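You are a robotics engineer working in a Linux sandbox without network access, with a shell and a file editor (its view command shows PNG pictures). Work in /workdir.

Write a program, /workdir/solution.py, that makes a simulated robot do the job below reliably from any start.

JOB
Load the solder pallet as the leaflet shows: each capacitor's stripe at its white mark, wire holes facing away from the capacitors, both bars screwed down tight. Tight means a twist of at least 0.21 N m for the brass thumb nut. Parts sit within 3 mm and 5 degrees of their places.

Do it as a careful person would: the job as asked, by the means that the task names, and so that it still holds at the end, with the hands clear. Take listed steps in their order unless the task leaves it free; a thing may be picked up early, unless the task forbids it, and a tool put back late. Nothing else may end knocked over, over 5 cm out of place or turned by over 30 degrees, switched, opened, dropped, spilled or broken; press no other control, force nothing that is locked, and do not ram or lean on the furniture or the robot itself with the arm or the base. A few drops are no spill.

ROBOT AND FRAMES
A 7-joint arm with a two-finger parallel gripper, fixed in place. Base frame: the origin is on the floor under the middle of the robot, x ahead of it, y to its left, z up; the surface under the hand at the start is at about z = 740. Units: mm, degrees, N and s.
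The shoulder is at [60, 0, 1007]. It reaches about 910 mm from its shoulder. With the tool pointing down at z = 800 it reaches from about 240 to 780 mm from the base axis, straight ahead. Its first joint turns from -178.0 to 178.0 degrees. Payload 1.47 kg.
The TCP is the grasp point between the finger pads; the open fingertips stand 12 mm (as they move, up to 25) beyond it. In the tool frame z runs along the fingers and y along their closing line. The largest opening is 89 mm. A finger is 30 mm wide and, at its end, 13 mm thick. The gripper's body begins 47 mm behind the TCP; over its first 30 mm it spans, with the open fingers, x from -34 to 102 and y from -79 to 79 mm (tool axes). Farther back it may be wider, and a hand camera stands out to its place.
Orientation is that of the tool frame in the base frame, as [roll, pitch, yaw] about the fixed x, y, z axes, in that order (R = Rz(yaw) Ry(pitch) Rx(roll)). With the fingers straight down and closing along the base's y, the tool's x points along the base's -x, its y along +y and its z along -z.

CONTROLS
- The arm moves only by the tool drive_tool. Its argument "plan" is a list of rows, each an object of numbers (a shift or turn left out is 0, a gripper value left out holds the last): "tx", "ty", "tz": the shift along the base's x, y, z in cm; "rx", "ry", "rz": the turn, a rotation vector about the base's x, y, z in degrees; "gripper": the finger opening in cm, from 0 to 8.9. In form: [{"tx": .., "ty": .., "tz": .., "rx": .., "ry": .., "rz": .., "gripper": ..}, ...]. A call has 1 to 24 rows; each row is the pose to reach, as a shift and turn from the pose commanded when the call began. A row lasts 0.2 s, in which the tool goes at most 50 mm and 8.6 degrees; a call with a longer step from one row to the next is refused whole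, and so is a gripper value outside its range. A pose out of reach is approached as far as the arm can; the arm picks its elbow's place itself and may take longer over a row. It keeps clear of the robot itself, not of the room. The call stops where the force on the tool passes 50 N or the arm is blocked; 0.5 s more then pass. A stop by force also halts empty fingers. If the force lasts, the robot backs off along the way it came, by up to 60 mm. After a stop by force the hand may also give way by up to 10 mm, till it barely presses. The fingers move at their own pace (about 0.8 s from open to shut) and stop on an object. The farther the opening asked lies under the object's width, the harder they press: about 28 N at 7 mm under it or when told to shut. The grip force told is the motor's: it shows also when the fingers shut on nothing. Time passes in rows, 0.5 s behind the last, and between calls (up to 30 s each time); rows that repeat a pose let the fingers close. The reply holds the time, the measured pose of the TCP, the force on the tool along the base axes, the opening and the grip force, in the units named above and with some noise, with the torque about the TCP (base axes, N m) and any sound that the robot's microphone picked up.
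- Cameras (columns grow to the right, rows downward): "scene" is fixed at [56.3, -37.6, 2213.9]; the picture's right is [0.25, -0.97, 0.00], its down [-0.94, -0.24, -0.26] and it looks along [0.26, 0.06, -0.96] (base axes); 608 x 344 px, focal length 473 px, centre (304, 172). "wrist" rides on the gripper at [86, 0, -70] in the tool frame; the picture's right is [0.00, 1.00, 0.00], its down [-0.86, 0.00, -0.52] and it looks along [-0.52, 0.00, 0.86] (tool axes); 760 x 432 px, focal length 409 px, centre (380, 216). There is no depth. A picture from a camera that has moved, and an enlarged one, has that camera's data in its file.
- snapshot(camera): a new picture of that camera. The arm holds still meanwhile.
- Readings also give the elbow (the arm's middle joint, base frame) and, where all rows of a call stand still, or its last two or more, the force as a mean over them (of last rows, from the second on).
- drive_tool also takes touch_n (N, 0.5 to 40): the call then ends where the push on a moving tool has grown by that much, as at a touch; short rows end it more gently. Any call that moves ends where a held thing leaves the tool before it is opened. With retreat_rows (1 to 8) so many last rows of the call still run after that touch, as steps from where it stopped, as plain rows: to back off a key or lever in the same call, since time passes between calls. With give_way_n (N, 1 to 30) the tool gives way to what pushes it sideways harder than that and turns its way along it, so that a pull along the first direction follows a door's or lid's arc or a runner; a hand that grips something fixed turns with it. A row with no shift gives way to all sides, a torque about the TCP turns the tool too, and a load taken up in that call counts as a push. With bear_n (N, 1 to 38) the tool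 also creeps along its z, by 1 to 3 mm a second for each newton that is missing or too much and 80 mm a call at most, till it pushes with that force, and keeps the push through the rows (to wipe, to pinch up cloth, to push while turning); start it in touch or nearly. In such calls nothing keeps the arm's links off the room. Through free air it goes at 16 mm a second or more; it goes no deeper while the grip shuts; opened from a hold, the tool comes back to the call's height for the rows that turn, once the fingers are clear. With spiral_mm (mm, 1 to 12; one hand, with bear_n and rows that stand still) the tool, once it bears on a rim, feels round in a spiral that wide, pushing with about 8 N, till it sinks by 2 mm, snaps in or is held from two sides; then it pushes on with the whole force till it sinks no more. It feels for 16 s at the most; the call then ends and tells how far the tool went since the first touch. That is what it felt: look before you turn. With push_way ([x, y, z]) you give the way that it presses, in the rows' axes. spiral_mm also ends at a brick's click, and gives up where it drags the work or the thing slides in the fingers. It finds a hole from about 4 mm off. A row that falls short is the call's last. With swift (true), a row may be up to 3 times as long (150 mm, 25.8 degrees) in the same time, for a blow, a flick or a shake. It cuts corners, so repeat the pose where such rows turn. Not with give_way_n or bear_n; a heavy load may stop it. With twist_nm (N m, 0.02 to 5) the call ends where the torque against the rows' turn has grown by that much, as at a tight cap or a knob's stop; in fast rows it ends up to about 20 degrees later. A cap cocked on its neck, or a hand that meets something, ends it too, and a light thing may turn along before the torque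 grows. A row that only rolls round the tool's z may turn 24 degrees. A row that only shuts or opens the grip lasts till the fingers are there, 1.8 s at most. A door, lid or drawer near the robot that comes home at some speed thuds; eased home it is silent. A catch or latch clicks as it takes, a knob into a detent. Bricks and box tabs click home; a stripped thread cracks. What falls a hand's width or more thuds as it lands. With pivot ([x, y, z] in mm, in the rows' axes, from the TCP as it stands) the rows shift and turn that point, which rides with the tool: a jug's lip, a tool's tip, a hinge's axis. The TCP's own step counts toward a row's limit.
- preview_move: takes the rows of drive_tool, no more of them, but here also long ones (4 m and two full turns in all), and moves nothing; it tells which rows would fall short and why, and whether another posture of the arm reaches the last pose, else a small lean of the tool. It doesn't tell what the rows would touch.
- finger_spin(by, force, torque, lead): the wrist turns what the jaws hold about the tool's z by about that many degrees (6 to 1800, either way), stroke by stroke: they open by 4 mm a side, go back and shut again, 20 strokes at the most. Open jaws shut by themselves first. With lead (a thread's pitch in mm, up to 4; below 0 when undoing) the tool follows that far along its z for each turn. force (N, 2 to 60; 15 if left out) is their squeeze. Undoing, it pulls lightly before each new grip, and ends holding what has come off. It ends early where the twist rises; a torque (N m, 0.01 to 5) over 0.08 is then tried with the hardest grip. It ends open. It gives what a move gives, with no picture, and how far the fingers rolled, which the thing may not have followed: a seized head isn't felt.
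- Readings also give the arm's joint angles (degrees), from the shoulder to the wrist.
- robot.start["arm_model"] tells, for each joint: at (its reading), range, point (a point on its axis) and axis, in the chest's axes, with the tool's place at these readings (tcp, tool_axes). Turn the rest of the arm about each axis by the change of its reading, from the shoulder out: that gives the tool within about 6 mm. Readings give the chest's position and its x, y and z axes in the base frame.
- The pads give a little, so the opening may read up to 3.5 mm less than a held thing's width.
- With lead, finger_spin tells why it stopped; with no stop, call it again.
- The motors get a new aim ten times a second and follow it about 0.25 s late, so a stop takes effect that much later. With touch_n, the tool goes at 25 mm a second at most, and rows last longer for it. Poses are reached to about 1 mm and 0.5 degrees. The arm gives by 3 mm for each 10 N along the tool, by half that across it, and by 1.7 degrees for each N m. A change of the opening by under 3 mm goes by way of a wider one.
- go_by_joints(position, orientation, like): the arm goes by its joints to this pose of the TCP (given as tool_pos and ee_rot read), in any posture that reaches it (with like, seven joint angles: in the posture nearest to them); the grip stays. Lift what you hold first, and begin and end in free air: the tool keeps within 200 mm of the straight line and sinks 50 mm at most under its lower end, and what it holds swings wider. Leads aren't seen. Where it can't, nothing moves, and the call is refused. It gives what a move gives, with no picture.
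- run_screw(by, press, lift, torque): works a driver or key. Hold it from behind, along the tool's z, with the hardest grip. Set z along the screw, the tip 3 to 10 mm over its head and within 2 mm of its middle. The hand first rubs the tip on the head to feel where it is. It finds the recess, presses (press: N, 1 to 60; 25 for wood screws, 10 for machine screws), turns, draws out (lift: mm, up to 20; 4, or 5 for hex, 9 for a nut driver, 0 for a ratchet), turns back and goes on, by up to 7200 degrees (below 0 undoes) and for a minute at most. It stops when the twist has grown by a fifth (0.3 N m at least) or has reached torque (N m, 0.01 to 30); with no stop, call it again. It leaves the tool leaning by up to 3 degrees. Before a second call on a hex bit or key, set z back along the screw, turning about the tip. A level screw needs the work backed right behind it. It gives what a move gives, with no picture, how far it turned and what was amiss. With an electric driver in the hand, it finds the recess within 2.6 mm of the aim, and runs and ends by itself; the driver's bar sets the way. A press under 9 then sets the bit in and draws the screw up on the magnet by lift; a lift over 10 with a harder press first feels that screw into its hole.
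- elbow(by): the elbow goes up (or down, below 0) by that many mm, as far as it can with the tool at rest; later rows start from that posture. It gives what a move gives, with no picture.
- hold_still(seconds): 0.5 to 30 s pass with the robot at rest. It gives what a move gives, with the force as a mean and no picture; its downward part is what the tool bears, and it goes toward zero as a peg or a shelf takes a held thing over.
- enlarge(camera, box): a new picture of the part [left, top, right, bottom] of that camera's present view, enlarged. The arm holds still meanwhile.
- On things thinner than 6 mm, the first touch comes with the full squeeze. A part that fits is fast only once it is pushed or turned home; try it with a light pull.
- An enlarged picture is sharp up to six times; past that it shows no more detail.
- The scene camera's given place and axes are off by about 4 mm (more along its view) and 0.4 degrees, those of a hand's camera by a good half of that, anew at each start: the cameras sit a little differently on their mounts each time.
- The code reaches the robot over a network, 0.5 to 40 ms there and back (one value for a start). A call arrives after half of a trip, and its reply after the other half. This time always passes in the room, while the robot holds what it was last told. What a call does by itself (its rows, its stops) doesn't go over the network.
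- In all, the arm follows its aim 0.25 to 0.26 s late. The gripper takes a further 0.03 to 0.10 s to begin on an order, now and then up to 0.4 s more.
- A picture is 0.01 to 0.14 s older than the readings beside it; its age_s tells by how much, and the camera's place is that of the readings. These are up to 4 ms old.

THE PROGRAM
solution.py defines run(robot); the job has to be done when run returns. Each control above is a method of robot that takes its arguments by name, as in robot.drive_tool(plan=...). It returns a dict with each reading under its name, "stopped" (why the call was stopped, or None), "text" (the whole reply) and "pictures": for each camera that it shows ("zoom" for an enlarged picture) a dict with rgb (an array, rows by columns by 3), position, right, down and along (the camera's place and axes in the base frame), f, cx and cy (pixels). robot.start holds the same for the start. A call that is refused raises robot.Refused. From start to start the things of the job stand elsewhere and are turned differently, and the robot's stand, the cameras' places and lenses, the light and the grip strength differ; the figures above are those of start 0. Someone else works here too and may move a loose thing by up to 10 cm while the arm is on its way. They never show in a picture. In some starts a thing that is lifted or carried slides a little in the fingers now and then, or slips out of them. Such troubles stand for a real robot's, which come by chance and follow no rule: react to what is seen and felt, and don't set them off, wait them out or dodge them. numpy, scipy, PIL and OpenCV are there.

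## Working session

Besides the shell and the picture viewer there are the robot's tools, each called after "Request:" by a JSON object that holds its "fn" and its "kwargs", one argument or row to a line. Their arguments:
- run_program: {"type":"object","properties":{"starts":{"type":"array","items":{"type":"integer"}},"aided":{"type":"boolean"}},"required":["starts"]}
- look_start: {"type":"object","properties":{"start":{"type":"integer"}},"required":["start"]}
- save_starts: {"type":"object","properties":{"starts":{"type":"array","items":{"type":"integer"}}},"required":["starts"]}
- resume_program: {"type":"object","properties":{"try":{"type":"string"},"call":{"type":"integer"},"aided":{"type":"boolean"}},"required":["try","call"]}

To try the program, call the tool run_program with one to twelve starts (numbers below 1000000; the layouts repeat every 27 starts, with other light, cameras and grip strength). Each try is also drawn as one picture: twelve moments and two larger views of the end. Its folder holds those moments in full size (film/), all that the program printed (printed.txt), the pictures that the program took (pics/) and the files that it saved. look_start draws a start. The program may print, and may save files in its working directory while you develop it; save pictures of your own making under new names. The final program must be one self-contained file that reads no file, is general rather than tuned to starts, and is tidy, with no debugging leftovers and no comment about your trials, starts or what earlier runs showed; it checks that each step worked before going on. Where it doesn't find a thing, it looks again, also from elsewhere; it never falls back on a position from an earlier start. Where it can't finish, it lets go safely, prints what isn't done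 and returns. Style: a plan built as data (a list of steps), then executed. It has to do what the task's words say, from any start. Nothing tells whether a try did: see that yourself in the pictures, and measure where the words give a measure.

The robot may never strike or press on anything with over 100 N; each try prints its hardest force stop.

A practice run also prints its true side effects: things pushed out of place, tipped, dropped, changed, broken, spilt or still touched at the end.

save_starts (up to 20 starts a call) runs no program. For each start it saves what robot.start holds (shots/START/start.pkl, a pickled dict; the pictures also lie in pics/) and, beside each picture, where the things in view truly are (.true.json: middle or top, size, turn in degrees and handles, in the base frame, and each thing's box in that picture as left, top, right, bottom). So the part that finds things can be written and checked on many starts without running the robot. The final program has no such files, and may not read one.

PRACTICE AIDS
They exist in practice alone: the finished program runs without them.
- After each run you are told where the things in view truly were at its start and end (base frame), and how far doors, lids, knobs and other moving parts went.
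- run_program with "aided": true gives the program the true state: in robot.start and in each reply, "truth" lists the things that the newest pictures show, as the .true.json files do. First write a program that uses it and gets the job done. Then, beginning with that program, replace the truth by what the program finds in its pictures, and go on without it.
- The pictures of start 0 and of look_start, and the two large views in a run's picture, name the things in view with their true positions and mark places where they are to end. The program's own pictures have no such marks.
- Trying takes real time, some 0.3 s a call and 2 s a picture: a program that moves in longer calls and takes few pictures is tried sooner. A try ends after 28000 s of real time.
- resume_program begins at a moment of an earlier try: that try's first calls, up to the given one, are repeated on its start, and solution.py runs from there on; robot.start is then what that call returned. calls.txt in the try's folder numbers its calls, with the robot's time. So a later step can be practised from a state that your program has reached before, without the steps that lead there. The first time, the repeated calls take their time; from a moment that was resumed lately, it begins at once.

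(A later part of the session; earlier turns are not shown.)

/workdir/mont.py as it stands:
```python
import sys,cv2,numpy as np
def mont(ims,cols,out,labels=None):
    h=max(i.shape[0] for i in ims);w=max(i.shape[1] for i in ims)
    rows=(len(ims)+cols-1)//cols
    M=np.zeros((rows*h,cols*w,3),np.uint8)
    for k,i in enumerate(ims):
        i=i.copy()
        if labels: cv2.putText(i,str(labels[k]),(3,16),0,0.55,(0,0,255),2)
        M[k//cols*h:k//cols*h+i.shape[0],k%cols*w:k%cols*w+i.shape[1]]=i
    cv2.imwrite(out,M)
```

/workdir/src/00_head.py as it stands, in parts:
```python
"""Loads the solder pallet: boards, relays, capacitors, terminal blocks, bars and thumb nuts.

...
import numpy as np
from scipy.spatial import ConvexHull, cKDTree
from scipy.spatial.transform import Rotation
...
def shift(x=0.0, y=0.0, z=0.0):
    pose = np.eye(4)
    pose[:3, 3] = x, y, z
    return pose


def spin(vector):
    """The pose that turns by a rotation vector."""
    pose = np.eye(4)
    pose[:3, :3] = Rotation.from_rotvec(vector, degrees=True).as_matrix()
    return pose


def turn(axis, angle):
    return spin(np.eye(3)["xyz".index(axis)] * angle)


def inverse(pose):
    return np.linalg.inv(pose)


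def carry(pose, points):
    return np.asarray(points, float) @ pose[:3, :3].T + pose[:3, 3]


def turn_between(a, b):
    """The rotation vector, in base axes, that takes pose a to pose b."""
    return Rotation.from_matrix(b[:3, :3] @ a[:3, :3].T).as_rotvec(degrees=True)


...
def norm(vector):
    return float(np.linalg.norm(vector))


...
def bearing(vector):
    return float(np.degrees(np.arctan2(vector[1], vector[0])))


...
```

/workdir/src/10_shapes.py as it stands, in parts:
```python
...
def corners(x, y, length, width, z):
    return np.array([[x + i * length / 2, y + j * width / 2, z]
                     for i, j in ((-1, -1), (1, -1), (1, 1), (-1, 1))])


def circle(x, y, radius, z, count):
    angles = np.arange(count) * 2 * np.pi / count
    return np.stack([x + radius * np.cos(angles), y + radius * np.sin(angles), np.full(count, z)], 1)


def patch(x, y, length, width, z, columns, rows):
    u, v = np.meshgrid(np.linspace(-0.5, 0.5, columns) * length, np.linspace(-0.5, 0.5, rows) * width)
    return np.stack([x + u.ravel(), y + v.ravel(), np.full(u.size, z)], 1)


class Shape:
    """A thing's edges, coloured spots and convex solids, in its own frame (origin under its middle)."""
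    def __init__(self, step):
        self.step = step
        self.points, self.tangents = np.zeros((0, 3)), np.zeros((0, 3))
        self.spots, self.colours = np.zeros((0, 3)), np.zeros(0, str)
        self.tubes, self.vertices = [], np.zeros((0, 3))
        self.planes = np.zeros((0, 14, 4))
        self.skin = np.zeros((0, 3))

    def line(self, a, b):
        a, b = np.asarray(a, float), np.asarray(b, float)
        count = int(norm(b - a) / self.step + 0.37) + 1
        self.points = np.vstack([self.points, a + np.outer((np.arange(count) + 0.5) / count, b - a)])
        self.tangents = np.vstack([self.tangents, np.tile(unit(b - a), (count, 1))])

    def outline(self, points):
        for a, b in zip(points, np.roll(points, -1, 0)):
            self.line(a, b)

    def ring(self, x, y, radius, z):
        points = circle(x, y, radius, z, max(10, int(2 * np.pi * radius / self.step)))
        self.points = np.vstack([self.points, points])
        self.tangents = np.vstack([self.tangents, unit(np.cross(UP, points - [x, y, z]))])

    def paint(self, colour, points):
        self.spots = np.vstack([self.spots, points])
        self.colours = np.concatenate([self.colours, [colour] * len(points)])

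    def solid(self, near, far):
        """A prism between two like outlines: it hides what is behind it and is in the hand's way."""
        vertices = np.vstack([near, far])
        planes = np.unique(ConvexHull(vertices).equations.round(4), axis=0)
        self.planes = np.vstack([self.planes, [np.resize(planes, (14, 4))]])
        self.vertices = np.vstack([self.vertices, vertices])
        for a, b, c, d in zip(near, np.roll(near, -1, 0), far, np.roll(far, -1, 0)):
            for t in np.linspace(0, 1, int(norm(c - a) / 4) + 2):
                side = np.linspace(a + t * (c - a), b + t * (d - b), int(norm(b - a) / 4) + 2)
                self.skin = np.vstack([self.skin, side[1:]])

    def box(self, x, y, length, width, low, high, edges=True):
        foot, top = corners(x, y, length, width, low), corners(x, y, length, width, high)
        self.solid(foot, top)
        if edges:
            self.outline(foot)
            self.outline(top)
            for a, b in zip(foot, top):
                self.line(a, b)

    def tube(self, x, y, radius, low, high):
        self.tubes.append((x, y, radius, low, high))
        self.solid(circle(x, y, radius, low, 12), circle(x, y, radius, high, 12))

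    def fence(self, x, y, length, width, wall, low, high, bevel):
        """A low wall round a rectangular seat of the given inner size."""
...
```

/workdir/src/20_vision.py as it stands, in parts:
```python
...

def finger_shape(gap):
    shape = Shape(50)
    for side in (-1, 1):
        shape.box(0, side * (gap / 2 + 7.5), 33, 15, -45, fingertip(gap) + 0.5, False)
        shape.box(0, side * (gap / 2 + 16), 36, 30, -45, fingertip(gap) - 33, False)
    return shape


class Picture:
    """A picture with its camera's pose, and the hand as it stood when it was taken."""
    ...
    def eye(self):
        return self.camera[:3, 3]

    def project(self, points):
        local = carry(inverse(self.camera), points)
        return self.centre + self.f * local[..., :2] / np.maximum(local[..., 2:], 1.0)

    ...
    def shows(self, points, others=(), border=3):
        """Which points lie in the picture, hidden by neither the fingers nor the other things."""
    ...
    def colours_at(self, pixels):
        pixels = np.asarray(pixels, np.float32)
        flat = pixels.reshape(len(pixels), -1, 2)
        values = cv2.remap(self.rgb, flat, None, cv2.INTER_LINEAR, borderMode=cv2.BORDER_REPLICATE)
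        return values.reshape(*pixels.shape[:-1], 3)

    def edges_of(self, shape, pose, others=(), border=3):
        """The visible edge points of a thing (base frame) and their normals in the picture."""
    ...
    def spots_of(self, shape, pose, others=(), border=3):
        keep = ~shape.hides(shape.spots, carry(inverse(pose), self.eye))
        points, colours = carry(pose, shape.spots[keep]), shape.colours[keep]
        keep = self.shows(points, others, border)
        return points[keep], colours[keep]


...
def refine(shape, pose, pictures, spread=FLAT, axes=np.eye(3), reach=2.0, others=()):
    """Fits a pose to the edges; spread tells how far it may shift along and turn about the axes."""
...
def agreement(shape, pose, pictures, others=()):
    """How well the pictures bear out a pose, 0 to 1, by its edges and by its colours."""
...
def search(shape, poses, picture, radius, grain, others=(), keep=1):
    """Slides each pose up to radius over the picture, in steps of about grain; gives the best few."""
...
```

View /workdir/view/a.png

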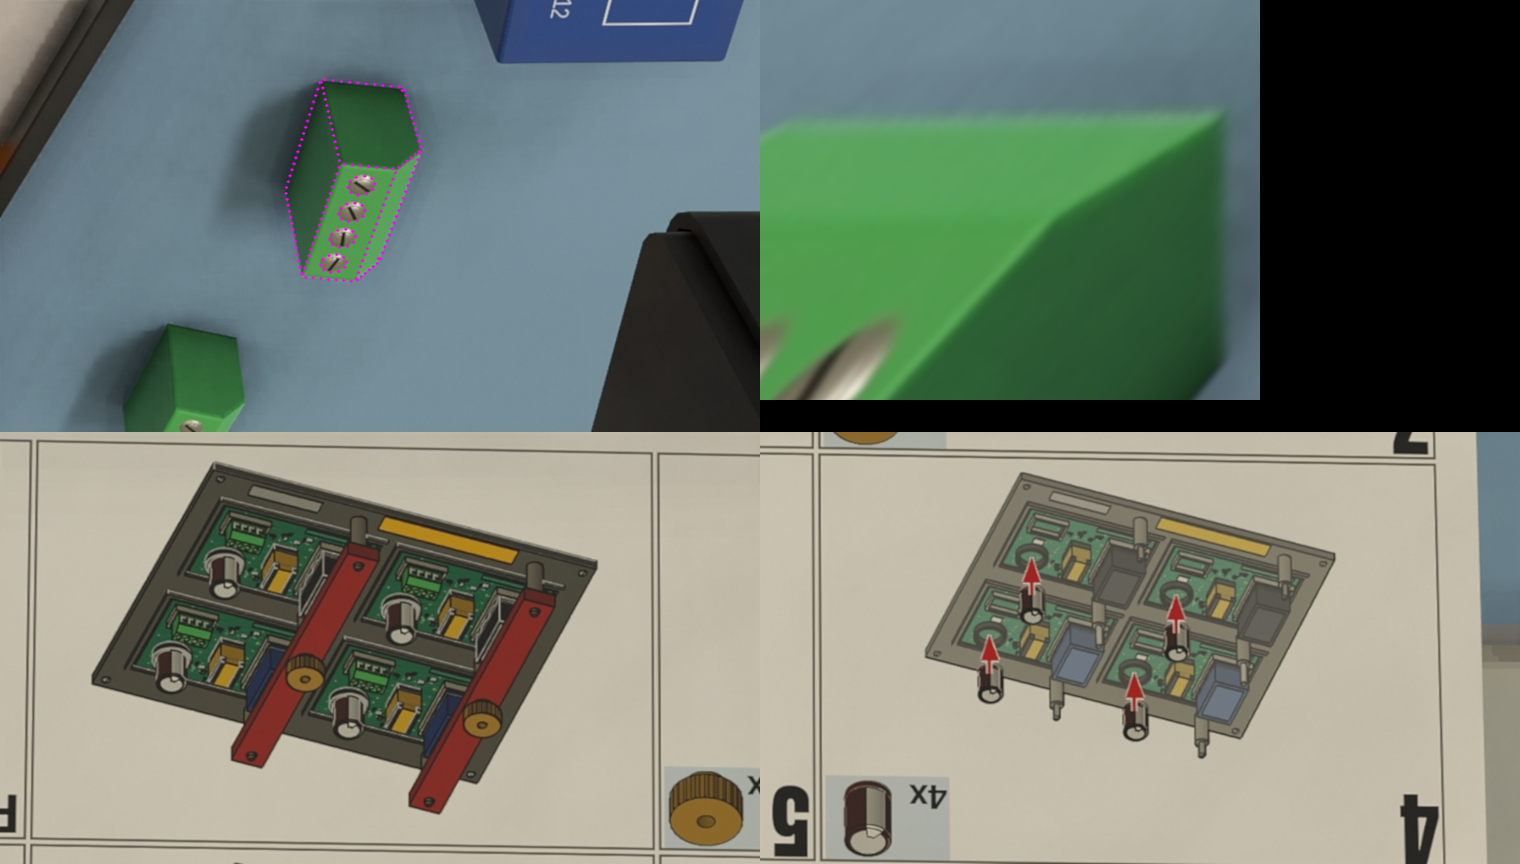

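```bash
cd /workdir && python - <<'E'
import re
s=open('src/10_shapes.py').read()
s=s.replace("""        self.skin = np.zeros((0, 3))
""","")
s=s.replace("""        for a, b, c, d in zip(near, np.roll(near, -1, 0), far, np.roll(far, -1, 0)):
            for t in np.linspace(0, 1, int(norm(c - a) / 4) + 2):
                side = np.linspace(a + t * (c - a), b + t * (d - b), int(norm(b - a) / 4) + 2)
                self.skin = np.vstack([self.skin, side[1:]])
""","""        self.solids.append(vertices)
""")
s=s.replace("self.tubes, self.vertices = [], np.zeros((0, 3))","self.tubes, self.solids, self.vertices = [], [], np.zeros((0, 3))")
s=s.replace("""    def box(self, x, y, length, width, low, high, edges=True):
        foot, top = corners(x, y, length, width, low), corners(x, y, length, width, high)
        self.solid(foot, top)
        if edges:
            self.outline(foot)
            self.outline(top)
            for a, b in zip(foot, top):
                self.line(a, b)
""","""    def prism(self, near, far):
        self.solid(near, far)
        self.outline(near)
        self.outline(far)
        for a, b in zip(near, far):
            self.line(a, b)

    def box(self, x, y, length, width, low, high, edges=True):
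        (self.prism if edges else self.solid)(corners(x, y, length, width, low), corners(x, y, length, width, high))
""")
open('src/10_shapes.py','w').write(s)
E
cat > src/15_models.py <<'E'


PLATE, BOARD, POST, BAR, STUD = 10.0, 1.6, 42.0, 12.0, 67.0
POCKETS = [(-69, 56), (69, 56), (-69, -56), (69, -56)]
RELAY_SEAT, CAPACITOR_SEAT, TERMINAL_SEAT = (-38, 0), (39, 18), (39, -25)
POST_ROWS, PIN_SPACING = (-107, 31), 113


def pallet_shape():
    """Seen from the robot, x runs to the right and y away; the yellow strip is at the near edge."""
    shape = Shape(5)
    shape.box(0, 0, 299, 255, 0, PLATE)
    for x, y in POCKETS:
        shape.fence(x, y, 121.4, 81.4, 5, PLATE, PLATE + 4, 1.4)
        shape.paint("grey", patch(x, y, 90, 56, PLATE, 3, 3))
    shape.outline(corners(-37.5, -118.3, 105.6, 16.2, PLATE))
    shape.paint("yellow", patch(-37.5, -118.3, 96, 7, PLATE, 12, 2))
    shape.outline(corners(90.1, -118.3, 55.5, 14.5, PLATE))
    shape.step = 2.5
    for x in POST_ROWS:
        for y in (-PIN_SPACING, 0, PIN_SPACING):
            shape.tube(x, y, 5.9, PLATE, POST)
            shape.tube(x, y, 2.9, POST, 57 if y else STUD - 1)
            shape.ring(x, y, 5.9, PLATE)
            shape.ring(x, y, 5.9, POST)
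        shape.ring(x, 0, 2, STUD)
    return shape


def tray_shape():
    shape = Shape(8)
    shape.box(0, 0, 219, 307, 0, 12)
    for x in (108, 38, -30, -108):
        shape.box(x, 0, 3.5, 299, 12, 18)
        shape.paint("dark", patch(x, 0, 0, 280, 18, 1, 8))
    for side in (-1, 1):
        shape.box(0, side * 151.4, 219, 4.3, 12, 20)
        shape.box(0, side * 165, 86, 22, 16, 25, False)
    for x in (73, 4, -69):
        shape.paint("pale", patch(x, 0, 40, 260, 12, 2, 6))
    return shape


def leaflet_shape():
    """The sheet stands on its lower edge and leans back."""
    shape = Shape(8)
    back = turn("x", 60)
    face = carry(back, corners(0, 148.5, 420, 297, 0))
    shape.solid(face, face * [1, 1, 0] + [0, 6, -1])
    shape.outline(face)
    for x in (-204, 204):
        shape.paint("pale", carry(back, patch(x, 100, 0, 180, 0, 1, 8)))
    shape.paint("pale", carry(back, patch(0, 10, 380, 0, 0, 16, 1)))
    return shape


def board_shape():
    shape = Shape(2.5)
    shape.box(0, 0, 120, 80, 0, BOARD)
    shape.fence(*RELAY_SEAT, 32.7, 50.7, 3.3, BOARD, BOARD + 6.9, 1)
    shape.fence(*TERMINAL_SEAT, 26.6, 14.6, 3.3, BOARD, BOARD + 6, 1)
    shape.ring(*CAPACITOR_SEAT, 14.4, BOARD + 6.6)
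    shape.ring(*CAPACITOR_SEAT, 11.35, BOARD + 5.6)
    shape.box(3, 0, 17.7, 26.3, BOARD, 25.6)
    for side in (-1, 1):
        shape.line([3 + side * 5.6, -13, 25.6], [3 + side * 5.6, 13, 25.6])
        shape.paint("pale", patch(-38 + side * 18.3, 0, 0, 48, BOARD + 6.9, 1, 4))
    shape.outline(corners(39, -0.2, 10.3, 8, BOARD))
    shape.paint("green", np.vstack([patch(0, 35, 108, 0, BOARD, 9, 1), patch(5, -34, 20, 0, BOARD, 3, 1),
                                    patch(-38, 0, 0, 40, BOARD, 1, 3), patch(56, 5, 0, 20, BOARD, 1, 3)]))
    shape.paint("yellow", patch(3, 0, 5, 20, 25.6, 2, 4))
    shape.paint("dark", circle(*CAPACITOR_SEAT, 13, BOARD + 6.6, 6))
    return shape


def relay_shape(colour):
    shape = Shape(2)
    shape.box(0, 0, 31.6, 49.6, 0.2, 29.6)
    shape.paint(colour, np.vstack([patch(0, 0, 27, 44, 29.6, 2, 5), patch(0, 0, 10, 44, 29.6, 2, 2), patch(0, 0, 20, 36, 0.2, 3, 4),
                                   *[patch(0, 0, 31.6, 36, z, 2, 3) for z in (11, 23)],
                                   *[patch(0, 0, 20, 49.6, z, 2, 2) for z in (11, 23)]]))
    return shape


def capacitor_shape():
    """The stripe is on the side of -y."""
    shape = Shape(1.5)
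    shape.tube(0, 0, 10.9, 0.3, 28.5)
    shape.ring(0, 0, 10.8, 0.3)
    shape.ring(0, 0, 10.9, 28.5)
    shape.ring(0, 0, 8.45, 30)
    shape.paint("silver", np.vstack([circle(0, 0, 6, 30, 6), circle(0, 0, 2.5, 30, 3)]))
    sleeve = np.vstack([circle(0, 0, 11, 8, 12), circle(0, 0, 11, 24, 12), circle(0, 0, 9.8, 29.6, 12)])
    shape.paint("maroon", sleeve[sleeve[:, 1] > -7])
    return shape


def terminal_shape():
    """The wire holes are on the side of -y, under the sloping edge."""
    shape = Shape(1.5)
    profile = [(-6.9, 0), (6.9, 0), (6.9, 19.9), (-2, 19.9), (-6.9, 15)]
    shape.prism(*(np.column_stack([np.full(5, x), profile]) for x in (-12.9, 12.9)))
    for x in (-9, -3, 3, 9):
        shape.ring(x, 2.65, 2.1, 20.2)
        shape.paint("silver", [[x, 2.65, 20.4]])
        shape.paint("dark", [[x, -7, 8]])
    shape.paint("lime", np.vstack([patch(0, -1.5, 18, 0, 20, 4, 1), patch(0, -4.5, 18, 0, 17.5, 4, 1), patch(0, 0, 18, 7, 0, 4, 2),
                                   *[patch(0, 7, 18, 0, z, 4, 1) for z in (8, 15)], patch(0, -7, 18, 0, 13, 4, 1),
                                   *[patch(0, 0, 26, 6, z, 2, 2) for z in (6, 13)]]))
    return shape


def bar_shape():
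    shape = Shape(3)
    shape.box(0, 0, 23.7, 246, 0, 11.7)
    for y in (-PIN_SPACING, 0, PIN_SPACING):
        shape.ring(0, y, 3.7, 11.8)
        shape.ring(0, y, 3.7, -0.1)
    for z in (0, 11.8):
        shape.paint("red", patch(0, 0, 15, 230, z, 2, 12))
    shape.paint("red", patch(0, 0, 24, 230, 6, 2, 8))
    return shape


def nut_shape():
    shape = Shape(1.5)
    shape.tube(0, 0, 13.7, 6.5, 18.3)
    shape.tube(0, 0, 7.7, 0, 6.5)
    for radius, z in ((13.7, 18.3), (3.3, 18.3), (13.7, 6.5), (7.7, 0), (3.3, 0)):
        shape.ring(0, 0, radius, z)
    shape.paint("brass", np.vstack([circle(0, 0, 10.5, 18.3, 8), circle(0, 0, 6.5, 18.3, 6),
                                    circle(0, 0, 13.8, 12.5, 8), circle(0, 0, 11, 6.5, 8)]))
    return shape
E
cat > src/17_colour.py <<'E'
E
cat > lib.py <<'E'
import numpy as np,cv2,json,glob,sys,time
for f in sorted(glob.glob('src/[0-3]*.py')): exec(open(f).read())
from mont import mont
MOUNT=np.eye(4); MOUNT[:3,:3]=np.array([[0,1,0],[-.855,0,-.518],[-.518,0,.855]]).T; MOUNT[:3,3]=[85.5,0,-70]
def load(f,X=np.eye(4),gap=88.5,grey=None):
    d=json.load(open(f[:-4]+'.json')); d['rgb']=cv2.imread(f)[:,:,::-1]
    p=Picture(d,np.eye(4),gap); p.camera=p.told@X; p.name=f
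    p.tool=p.told@inverse(MOUNT); p.blockers=[(finger_shape(gap),p.tool)]
    if grey is not None: p.grey=grey
    return p
def draw(p,items,k=1,crop=None,r=14):
    im=cv2.imread(p.name) if hasattr(p,'name') else p.rgb[:,:,::-1].astype(np.uint8)
    im=cv2.resize(im,None,fx=k,fy=k,interpolation=cv2.INTER_CUBIC); al=[np.zeros((0,2))]
    for sh,T in items:
        P,_=p.edges_of(sh,T); uv=(p.project(P)+.5)*k-.5; al.append(uv)
        for u,v in uv: cv2.circle(im,(int(u*16),int(v*16)),r,(255,0,255),-1,cv2.LINE_AA,4)
    if crop and len(np.vstack(al)):
        al=np.vstack(al); a=np.maximum(al.min(0)-crop,0).astype(int); b=(al.max(0)+crop).astype(int); im=im[a[1]:b[1],a[0]:b[0]]
    return im
def truth(s): return json.load(open(f'shots/{s%27}/pics/000_scene.true.json'))['things']
STARTS=(0,1,3,6,7,15,17,22,24,37,40,48)
def files(s,kind='wrist',run='009'): return sorted(glob.glob(f'runs/{run}_start{s}/pics/*{kind}.png'))
E
cat > src/17_colour.py <<'E'


# ---------------------------------------------------------------- pictures and matching

def ramp(value, zero, one):
    return np.clip((value - zero) / (one - zero), 0, 1)


def likeness(rgb, colour, grey):
    return ramp((rgb[...,0]+rgb[...,1])/2/(rgb[...,2]+5),1.4,2) if colour=='yellow' else ramp(rgb.max(-1)/(rgb.min(-1)+3),1.5,1.3)
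E
python - <<'E'
s=open('/workdir/src/20_vision.py').read()
s=s[s.index("def finger_shape"):]
open('/workdir/src/20_vision.py','w').write("\n\n"+s)
E
cat > t1.py <<'E'
from lib import *
P=pallet_shape(); ims=[]
for s in STARTS:
    p=load(files(s)[1]); t=time.time()
    c=search(P,[shift(500,0,740)@turn('z',-90+a) for a in np.arange(-12,13,3)],p,200,2.5,keep=3)
    T=refine(P,c[0][1],[p],reach=5)
    print(s,[round(x[0],2) for x in c],T[:3,3].round(1),round(bearing(T[:3,0]),1),np.round(agreement(P,T,[p]),2),round(time.time()-t,2))
    ims.append(cv2.resize(draw(p,[(P,T)]),None,fx=.6,fy=.6,interpolation=cv2.INTER_AREA))
mont(ims,3,'view/a.png',STARTS)
E
python t1.py
```

```text
0 [0.82, 0.74, 0.73] [479.7  16.5 740. ] -90.1 [0.74 1.  ] 0.78
1 [0.82, 0.76, 0.73] [527.9 -33.2 740. ] -89.7 [0.76 1.  ] 0.55
3 [0.84, 0.74, 0.73] [477.9  68.2 740. ] -90.1 [0.53 0.93] 0.55
6 [0.57, 0.51, 0.5] [431. 113. 740.] -90.0 [0.53 0.57] 0.55
7 [0.83, 0.75, 0.75] [429.1 -73.8 740. ] -89.3 [0.49 0.99] 0.56
15 [0.69, 0.65, 0.63] [525.9 114.1 740. ] -89.9 [0.58 0.97] 0.56
17 [0.9, 0.77, 0.75] [380.2 -32.1 740. ] -90.0 [0.64 1.  ] 0.59
22 [0.85, 0.78, 0.76] [526.  -28.5 740. ] -89.8 [0.8 1. ] 0.57
24 [0.87, 0.77, 0.75] [488.   72.7 740. ] -90.0 [0.63 1.  ] 0.59
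37 [0.55, 0.48, 0.47] [430.8 114.3 740. ] -89.9 [0.7 1. ] 0.58
40 [0.83, 0.78, 0.74] [474.2 -79.3 740. ] -89.7 [0.78 1.  ] 0.57
48 [0.86, 0.78, 0.75] [479.2 -31.8 740. ] -90.0 [0.75 1.  ] 0.57
```

View /workdir/view/a.png

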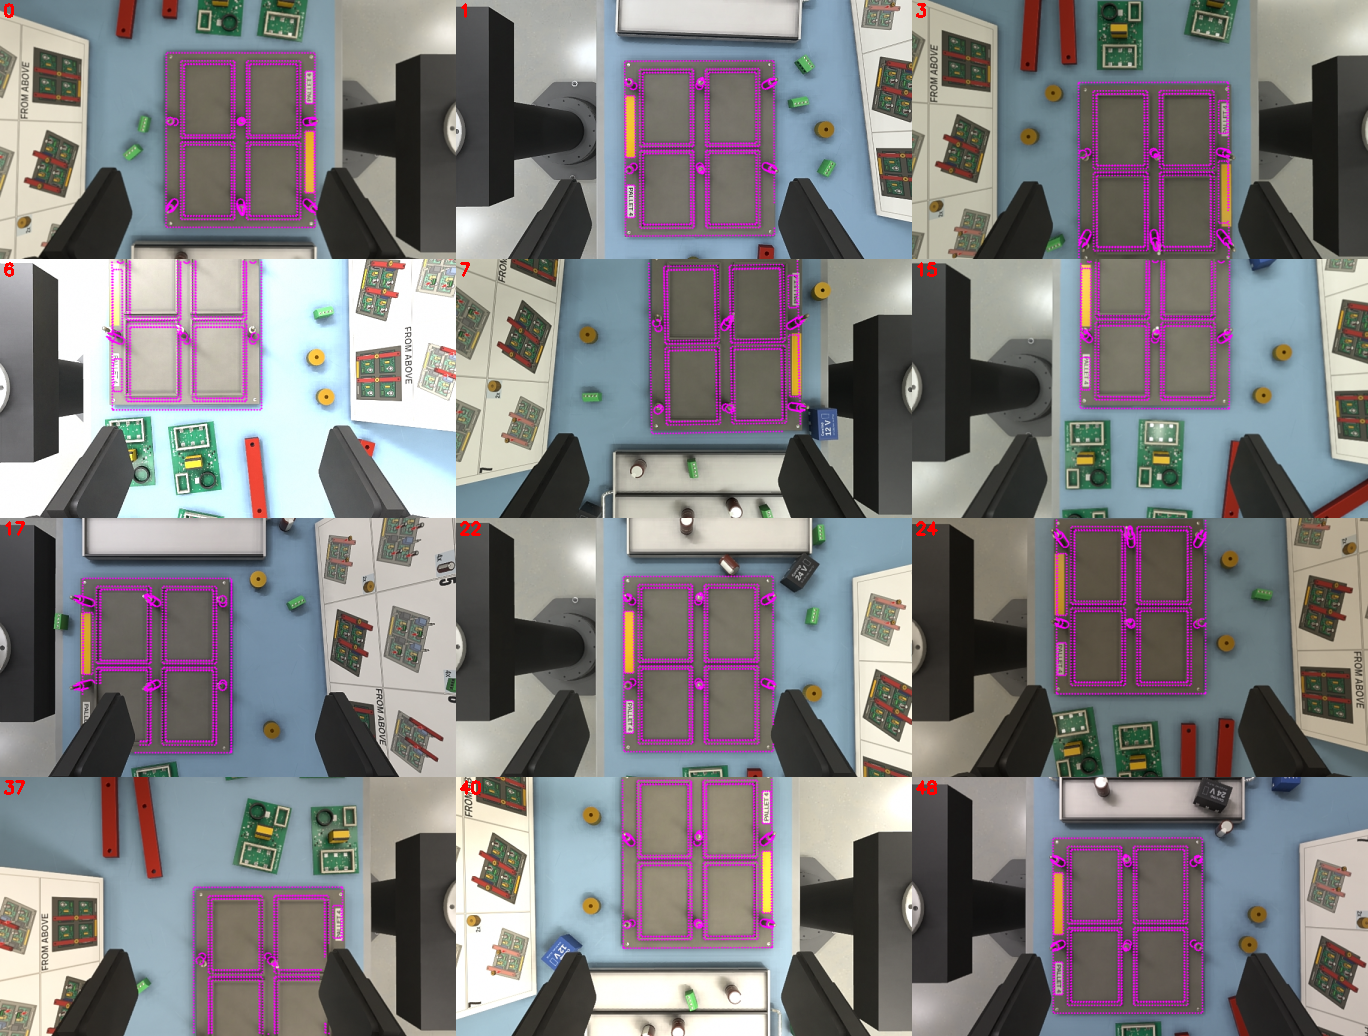

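```bash
cd /workdir && sed -i 's/^from scipy.spatial import ConvexHull, cKDTree/from scipy.optimize import least_squares\nfrom scipy.spatial import ConvexHull/' src/00_head.py && cat >> src/20_vision.py <<'E'


def calibrate(shape, pose, pictures):
    """How the camera really sits on its mount, and the pose of a thing that all pictures show."""
    seen = []
    for picture in pictures:
        fitted = search(shape, [pose], picture, 14, 1.2)[0][1]
        for reach in (3, 2):
            fitted = refine(shape, fitted, [picture], (4, 4, 4, 0.6, 0.6, 1), reach=reach)
        points = picture.edges_of(shape, fitted)[0][::5]
        seen.append((picture, carry(inverse(fitted), points), picture.project(points), picture.scale(points)[:, None]))

    def poses(values):
        return shift(*values[:3]) @ spin(values[3:6]), shift(*values[6:8]) @ pose @ turn("z", values[8])

    def misses(values):
        mount, thing = poses(values)
        parts = [values[:6] / [3, 3, 3, 0.3, 0.3, 0.3] * 0.2]
        for picture, points, pixels, scale in seen:
            picture.camera = picture.told @ mount
            parts.append(((picture.project(carry(thing, points)) - pixels) / scale).ravel() / 5)
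        return np.concatenate(parts)

    result = least_squares(misses, np.zeros(9), loss="soft_l1", f_scale=0.1)
    return (*poses(result.x), 5 * float(np.sqrt(np.mean(misses(result.x)[6:] ** 2))))
E
cat > t2.py <<'E'
from lib import *
import pickle
P=pallet_shape(); out={}
for s in STARTS:
    p=load(files(s)[1]); t=time.time()
    T=search(P,[shift(500,0,740)@turn('z',-90+a) for a in np.arange(-12,13,3)],p,200,2.5)[0][1]
    T=refine(P,T,[p],reach=5)
    for name,fs in (('w',files(s)[8:12]),('z',files(s,'zoom')[:4]),('all',files(s,'zoom')[:4]+files(s)[8:12]+files(s)[1:2])):
        if s in (6,37): fs=fs+files(s)[2:8]
        ps=[load(f) for f in fs]; ps=[q for q in ps if len(q.edges_of(P,T)[0])>300]
        X,T2,e=calibrate(P,T,ps)
        print(s,name,len(ps),X[:3,3].round(1),turn_between(np.eye(4),X).round(2),T2[:2,3].round(1),round(bearing(T2[:3,0]),2),round(e,2),round(time.time()-t,1))
    out[s]=X,T2
pickle.dump(out,open('cal.pkl','wb'))
E
python t2.py
```

```text
0 w 4 [1.8 2.2 1.7] [-0.11 -0.02 -0.02] [478.   19.4] -90.05 0.09 2.5
0 z 4 [1.8 2.2 1.8] [-0.09  0.   -0.01] [478.   19.3] -90.06 0.08 4.5
0 all 9 [1.7 2.  1.8] [-0.14  0.01 -0.04] [478.   19.3] -90.03 0.11 8.4
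1 w 4 [-1.  -2.   3.1] [0.11 0.16 0.03] [527.7 -29.8] -89.77 0.16 2.1
1 z 4 [-0.9 -1.8  3.2] [0.17 0.15 0.06] [527.7 -29.8] -89.81 0.13 3.9
1 all 9 [-0.4 -1.5  3.1] [0.24 0.05 0.19] [527.7 -29.8] -89.96 0.16 7.8
3 w 4 [-2.  -3.4  2.3] [ 0.02 -0.25  0.05] [477.8  69.5] -90.06 0.12 2.1
3 z 4 [-2.1 -3.1  2.4] [ 0.08 -0.22  0.01] [477.8  69.5] -90.0 0.1 3.8
3 all 9 [-2.  -3.5  2.4] [ 0.   -0.24  0.06] [477.8  69.5] -90.06 0.12 7.7
6 w 2 [ 1.4 -1.5  1.3] [ 0.17  0.09 -0.09] [432.  121.6] -89.61 0.13 1.6
6 z 1 [-0.   0.   1.3] [0.11 0.08 0.  ] [429.5 121.8] -89.73 0.02 2.3
6 all 3 [-0.1  3.2  1.6] [0.02 0.14 0.17] [428.2 119.6] -90.03 0.12 3.9
7 w 4 [-0.4 -1.4  4.6] [-0.07 -0.07 -0.22] [427.3 -78.7] -90.12 1.39 2.1
7 z 4 [ 0.6 -0.2  4.7] [ 0.14 -0.2  -0.15] [427.4 -79.2] -90.22 0.1 3.8
7 all 9 [ 0.5 -0.6  4.6] [ 0.04 -0.21 -0.14] [427.3 -79.1] -90.22 1.18 7.9
15 w 4 [ 1.  -1.5  0.8] [-0.23  0.02  0.22] [527.1 119.1] -90.2 0.09 2.5
15 z 4 [ 0.5 -1.3  0.9] [-0.18  0.14  0.04] [527.1 119.1] -89.99 0.09 4.4
15 all 9 [-0.3 -1.3  0.7] [-0.17  0.31 -0.32] [527.1 119.2] -89.58 0.12 8.5
17 w 4 [ 1.7 -1.1 -1. ] [0.14 0.03 0.19] [377.8 -30.3] -90.15 0.1 2.3
17 z 4 [ 1.4 -0.9 -0.9] [0.18 0.08 0.13] [377.8 -30.4] -90.07 0.1 4.3
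17 all 9 [ 1.7 -1.4 -0.9] [0.06 0.02 0.01] [377.8 -30.3] -89.96 0.13 8.5
22 w 4 [ 1.8  0.2 -0.1] [ 0.03 -0.02  0.12] [527.3 -28.8] -89.88 0.07 2.6
22 z 4 [ 1.6  0.4 -0.1] [0.07 0.01 0.07] [527.3 -28.8] -89.82 0.07 4.5
22 all 9 [ 2.   0.  -0.1] [-0.01 -0.09  0.25] [527.3 -28.8] -90.03 0.09 9.0
24 w 4 [-3.8  2.7  0.6] [ 0.   -0.19  0.24] [478.7  70.3] -90.18 0.75 2.9
24 z 4 [-3.4  2.4  3.6] [-0.25 -0.22 -0.06] [480.2  70.3] -89.89 0.98 4.9
24 all 9 [-4.2  3.4  0.6] [ 0.12 -0.13  0.38] [479.   70.3] -90.3 0.92 9.3
37 w 6 [ 0.3 -0.4 -0.5] [-0.11  0.03  0.06] [426.6 119. ] -90.02 0.94 2.9
37 z 4 [ 2.2  2.6 -0.5] [0.07 0.02 0.08] [428.3 117.5] -90.01 0.17 4.7
37 all 7 [ 1.9 -1.3 -0.5] [-0.42  0.03  0.09] [428.2 117.5] -90.06 1.25 7.6
40 w 4 [-2.8 -1.   2.3] [-0.11  0.09 -0.17] [476.8 -79. ] -89.57 0.07 2.2
40 z 4 [-2.9 -0.8  2.3] [-0.05  0.1  -0.19] [476.8 -79. ] -89.55 0.07 3.9
40 all 9 [-1.7 -1.3  2.3] [-0.18 -0.14  0.25] [476.8 -79.1] -90.05 0.1 7.6
48 w 4 [-2.3 -1.1  1.8] [ 0.17  0.22 -0.21] [477.7 -29.4] -89.76 0.11 2.3
48 z 4 [-1.8 -1.   1.8] [ 0.22  0.1  -0.03] [477.7 -29.4] -89.98 0.1 4.0
48 all 9 [-1.  -1.2  1.8] [ 0.17 -0.07  0.25] [477.7 -29.4] -90.29 0.12 8.3
```

```bash
cd /workdir && python - <<'E'
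s=open('src/20_vision.py').read()
s=s[:s.index("def calibrate")]+'''def calibrate(shape, pose, pictures):
    """How the camera really sits on its mount, and the pose of a thing that all pictures show."""
    def poses(values):
        return shift(*values[:3]) @ spin(values[3:6]), shift(*values[6:8]) @ pose @ turn("z", values[8])

    def misses(values):
        mount, thing = poses(values)
        parts = [values[:6] / [3, 3, 3, 0.3, 0.3, 0.3] * 0.1]
        for picture, points, pixels, scale in seen:
            picture.camera = picture.told @ mount
            parts.append(np.sqrt(np.mean(((picture.project(carry(thing, points)) - pixels) / scale) ** 2, keepdims=True))[0])
        return np.concatenate(parts)

    values = np.zeros(9)
    for radius in (14, 0):
        seen = []
        for picture in pictures:
            fitted = poses(values)[1]
            if radius:
                fitted = search(shape, [shift(z=z) @ fitted for z in (-3, 0, 3)], picture, radius, 1.2)[0][1]
            for reach in (2.5, 1.5):
                fitted = refine(shape, fitted, [picture], (3, 3, 3, 0.5, 0.5, 0.7), reach=reach)
            points = picture.edges_of(shape, fitted)[0][::5]
            seen.append((picture, carry(inverse(fitted), points), picture.project(points), picture.scale(points)[:, None]))
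        values = minimize(lambda values: np.log1p((misses(values) / 0.6) ** 2).sum(), values).x
    return (*poses(values), misses(values)[6:])
'''
open('src/20_vision.py','w').write(s)
E
sed -i 's/import least_squares/import minimize/' src/00_head.py
cat > t2.py <<'E'
from lib import *
import pickle
P=pallet_shape(); out={}
for s in STARTS:
    p=load(files(s)[1]); t=time.time()
    T=search(P,[shift(500,0,740)@turn('z',-90+a) for a in np.arange(-12,13,3)],p,200,2.5)[0][1]
    T=refine(P,T,[p],reach=5)
    ps=[load(f) for f in files(s)[1:12]]; ps=[q for q in ps if len(q.edges_of(P,T)[0])>250]
    X,T2,e=calibrate(P,T,ps)
    print(s,len(ps),X[:3,3].round(1),turn_between(np.eye(4),X).round(2),T2[:2,3].round(1),round(bearing(T2[:3,0]),2),e.round(1),round(time.time()-t,1))
    out[s]=X,T2
pickle.dump(out,open('cal.pkl','wb'))
E
python t2.py
```

```text
0 9 [1.7 2.3 1.7] [-0.08  0.02 -0.03] [478.1  19.3] -90.04 [0.2 0.3 0.4 0.2 0.1 0.1 0.1 0.1 0.1] 8.5
1 9 [-0.5 -1.8  3.1] [0.17 0.06 0.27] [527.6 -30.1] -90.04 [0.1 0.2 0.3 0.2 0.3 0.3 0.3 0.3 0.3] 7.2
3 9 [-2.  -3.3  2.3] [ 0.03 -0.25 -0.02] [477.8  69.5] -89.97 [0.1 0.2 0.1 0.2 0.2 0.1 0.2 0.1 0.2] 8.5
6 6 [-9.3  6.3  1.8] [-0.09  0.23  0.92] [421.4 116.3] -90.8 [0.2 1.3 0.9 0.9 1.1 0.4] 5.0
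7 9 [ 0.3 -0.5  4.6] [ 0.05 -0.14 -0.33] [427.3 -79.2] -90.02 [0.2 0.1 0.1 0.2 0.2 0.1 0.1 0.1 0.1] 8.2
15 9 [ 0.6 -1.4  0.7] [-0.21  0.11  0.03] [527.2 119.1] -89.97 [0.3 0.2 0.2 0.2 0.1 0.1 0.1 0.1 0.2] 7.3
17 9 [ 1.4 -1.4 -1. ] [0.08 0.09 0.04] [377.9 -30.3] -89.96 [0.2 0.1 0.2 0.1 0.1 0.2 0.1 0.1 0.2] 8.6
22 9 [ 1.7  0.1 -0.2] [ 0.01 -0.02  0.18] [527.3 -28.8] -89.95 [0.2 0.2 0.2 0.1 0.1 0.1 0.1 0.1 0.1] 7.6
24 9 [-3.2  2.3  0.2] [-0.03 -0.22 -0.04] [478.3  70.3] -89.94 [0.2 0.1 0.3 0.2 0.1 0.2 0.2 0.1 0.2] 9.4
37 7 [-2.9 -0.2 -0.3] [-0.07  0.15  0.1 ] [428.6 119.1] -90.03 [0.1 0.2 0.3 0.2 0.4 0.7 0.8] 5.7
40 9 [-2.  -1.2  2.3] [-0.16 -0.08  0.21] [476.8 -79.1] -90.0 [0.2 0.1 0.1 0.1 0.1 0.1 0.1 0.1 0.1] 6.9
48 9 [-1.1 -1.5  1.8] [ 0.1  -0.04 -0.02] [477.7 -29.5] -90.01 [0.2 0.3 0.2 0.2 0.3 0.3 0.1 0.3 0.1] 8.2
```

```bash
cd /workdir && cat > t3.py <<'E'
from lib import *
import pickle,collections
cal=pickle.load(open('cal.pkl','rb')); cal[6]=(shift(-.1,2,1.6),shift(428,119.3,740)@turn('z',-90))
P=pallet_shape()
SH={'small circuit board':board_shape(),'blue power relay':relay_shape('blue'),'black power relay':relay_shape('black'),'capacitor':capacitor_shape(),'terminal block':terminal_shape()}
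data=collections.defaultdict(list); greys={}
for s in STARTS:
    X,T=cal[s]; ps=[load(f,X) for f in files(s)[1:12]]
    g=[]
    for p in ps:
        pts,c=p.spots_of(P,T)
        if (c=='grey').any(): g.append(p.colours_at(p.project(pts[c=='grey'])))
    print(s,[np.median(x,0).round().astype(int).tolist() for x in g][::2])
    g=np.median(np.vstack(g),0); greys[s]=g
    for p in ps:
        p.grey=g
        items=[('pallet',P,T)]+[(t['name'],SH[t['name']],shift(*t['centre'][:2],t['foot_top_z'][0])@turn('z',t['yaw'])) for t in truth(s) if t['name'] in SH and t['tilt']<3]
        for n,sh,M in items:
            if not p.shows(carry(M,sh.vertices)).mean()>.6: continue
            M=refine(sh,M,[p],reach=2)
            pts,c=p.spots_of(sh,M)
            if len(pts):
                for v,k in zip(p.colours_at(p.project(pts)),c): data[n[:8]+':'+k].append([s,*v])
        q=carry(T,patch(0,165,200,0,0,8,1)); q=q[p.shows(q)]
        if len(q):
            for v in p.colours_at(p.project(q)): data['table'].append([s,*v])
        for k,lo,hi in (('red',[0,150,0],[6,255,255]),('brass',[15,150,0],[26,255,255])): pass
pickle.dump((dict(data),greys),open('col.pkl','wb'))
for k,v in data.items():
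    v=np.array(v); G=np.array([greys[int(s)] for s in v[:,0]])/[1.04,1,.88]; n=(v[:,1:]/G).astype(np.float32)
    h=cv2.cvtColor(n[None],cv2.COLOR_RGB2HSV)[0]; hh=h[:,0]; hh=np.where(hh>300,hh-360,hh)
    f=lambda a:np.percentile(a,[3,15,50,85,97]).round(2)
    print(f'{k:18s}{len(v):5d} H',f(hh).round(),'S',f(h[:,1]),'V',f(h[:,2]))
E
python t3.py
```

```text
0 [[110, 104, 90], [104, 99, 86], [108, 103, 89], [116, 111, 96], [104, 99, 85]]
1 [[117, 114, 104], [120, 117, 108], [109, 105, 96], [111, 108, 100], [112, 108, 99]]
3 [[91, 89, 76], [87, 85, 72], [83, 80, 68], [94, 91, 78], [94, 91, 77]]
6 [[209, 203, 189], [163, 159, 149], [175, 170, 160]]
7 [[98, 96, 83], [93, 91, 79], [97, 95, 82], [92, 90, 78], [100, 99, 84]]
15 [[123, 120, 105], [111, 110, 96], [99, 97, 84], [106, 104, 91], [113, 110, 95]]
17 [[98, 94, 88], [95, 92, 86], [92, 88, 82], [94, 90, 84], [99, 95, 88]]
22 [[117, 113, 99], [110, 107, 94], [104, 100, 88], [111, 107, 95], [116, 112, 98]]
24 [[87, 79, 65], [83, 76, 62], [81, 74, 60], [83, 75, 62], [79, 73, 59]]
37 [[127, 117, 102], [110, 102, 87], [100, 91, 77], [113, 105, 91], [118, 110, 93]]
40 [[149, 140, 120], [149, 141, 121], [147, 138, 118], [152, 143, 123], [142, 134, 114]]
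48 [[98, 92, 84], [91, 85, 78], [83, 78, 70], [95, 89, 82], [87, 81, 74]]
pallet:grey        2452 H [41. 43. 45. 47. 50.] S [0.13 0.14 0.15 0.17 0.17] V [0.91 0.98 1.04 1.1  1.17]
pallet:yellow      1542 H [41. 42. 44. 45. 61.] S [0.54 0.65 0.77 0.84 0.88] V [1.78 2.07 2.25 2.37 2.51]
terminal:silver     420 H [ 50.  83.  90.  95. 101.] S [0.09 0.15 0.2  0.25 0.31] V [1.   1.22 1.5  1.8  2.15]
terminal:lime      2068 H [107. 116. 122. 137. 147.] S [0.26 0.36 0.45 0.5  0.53] V [0.57 0.78 1.27 1.69 1.85]
terminal:dark       207 H [101. 110. 137. 144. 149.] S [0.26 0.34 0.41 0.47 0.51] V [0.43 0.55 0.88 1.3  1.57]
table               572 H [ 76. 199. 202. 203. 205.] S [0.08 0.23 0.25 0.26 0.45] V [0.98 1.34 1.62 1.73 1.82]
small ci:pale       689 H [48. 50. 54. 60. 87.] S [0.07 0.11 0.13 0.15 0.17] V [1.28 1.53 1.73 1.9  2.  ]
small ci:green     1517 H [134. 142. 147. 149. 151.] S [0.18 0.31 0.52 0.61 0.66] V [0.71 0.86 1.   1.19 1.44]
small ci:yellow     725 H [43. 44. 45. 46. 50.] S [0.63 0.68 0.77 0.81 0.84] V [1.35 1.78 2.02 2.16 2.26]
small ci:dark       490 H [ 76. 100. 118. 131. 141.] S [0.06 0.1  0.14 0.19 0.34] V [0.39 0.46 0.54 0.64 0.76]
black po:black      719 H [ 20.  34.  57. 201. 207.] S [0.01 0.02 0.04 0.16 0.22] V [0.32 0.44 0.55 0.77 1.  ]
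capacito:silver     747 H [ 44.  47.  51.  84. 223.] S [0.01 0.04 0.07 0.09 0.1 ] V [1.72 1.85 2.07 2.47 2.78]
capacito:maroon    1679 H [10. 15. 21. 29. 42.] S [0.08 0.13 0.2  0.32 0.4 ] V [0.59 0.78 0.98 1.26 1.52]
blue pow:blue       775 H [213. 218. 222. 224. 227.] S [0.2  0.35 0.48 0.56 0.59] V [0.51 0.74 1.3  1.46 1.59]
```

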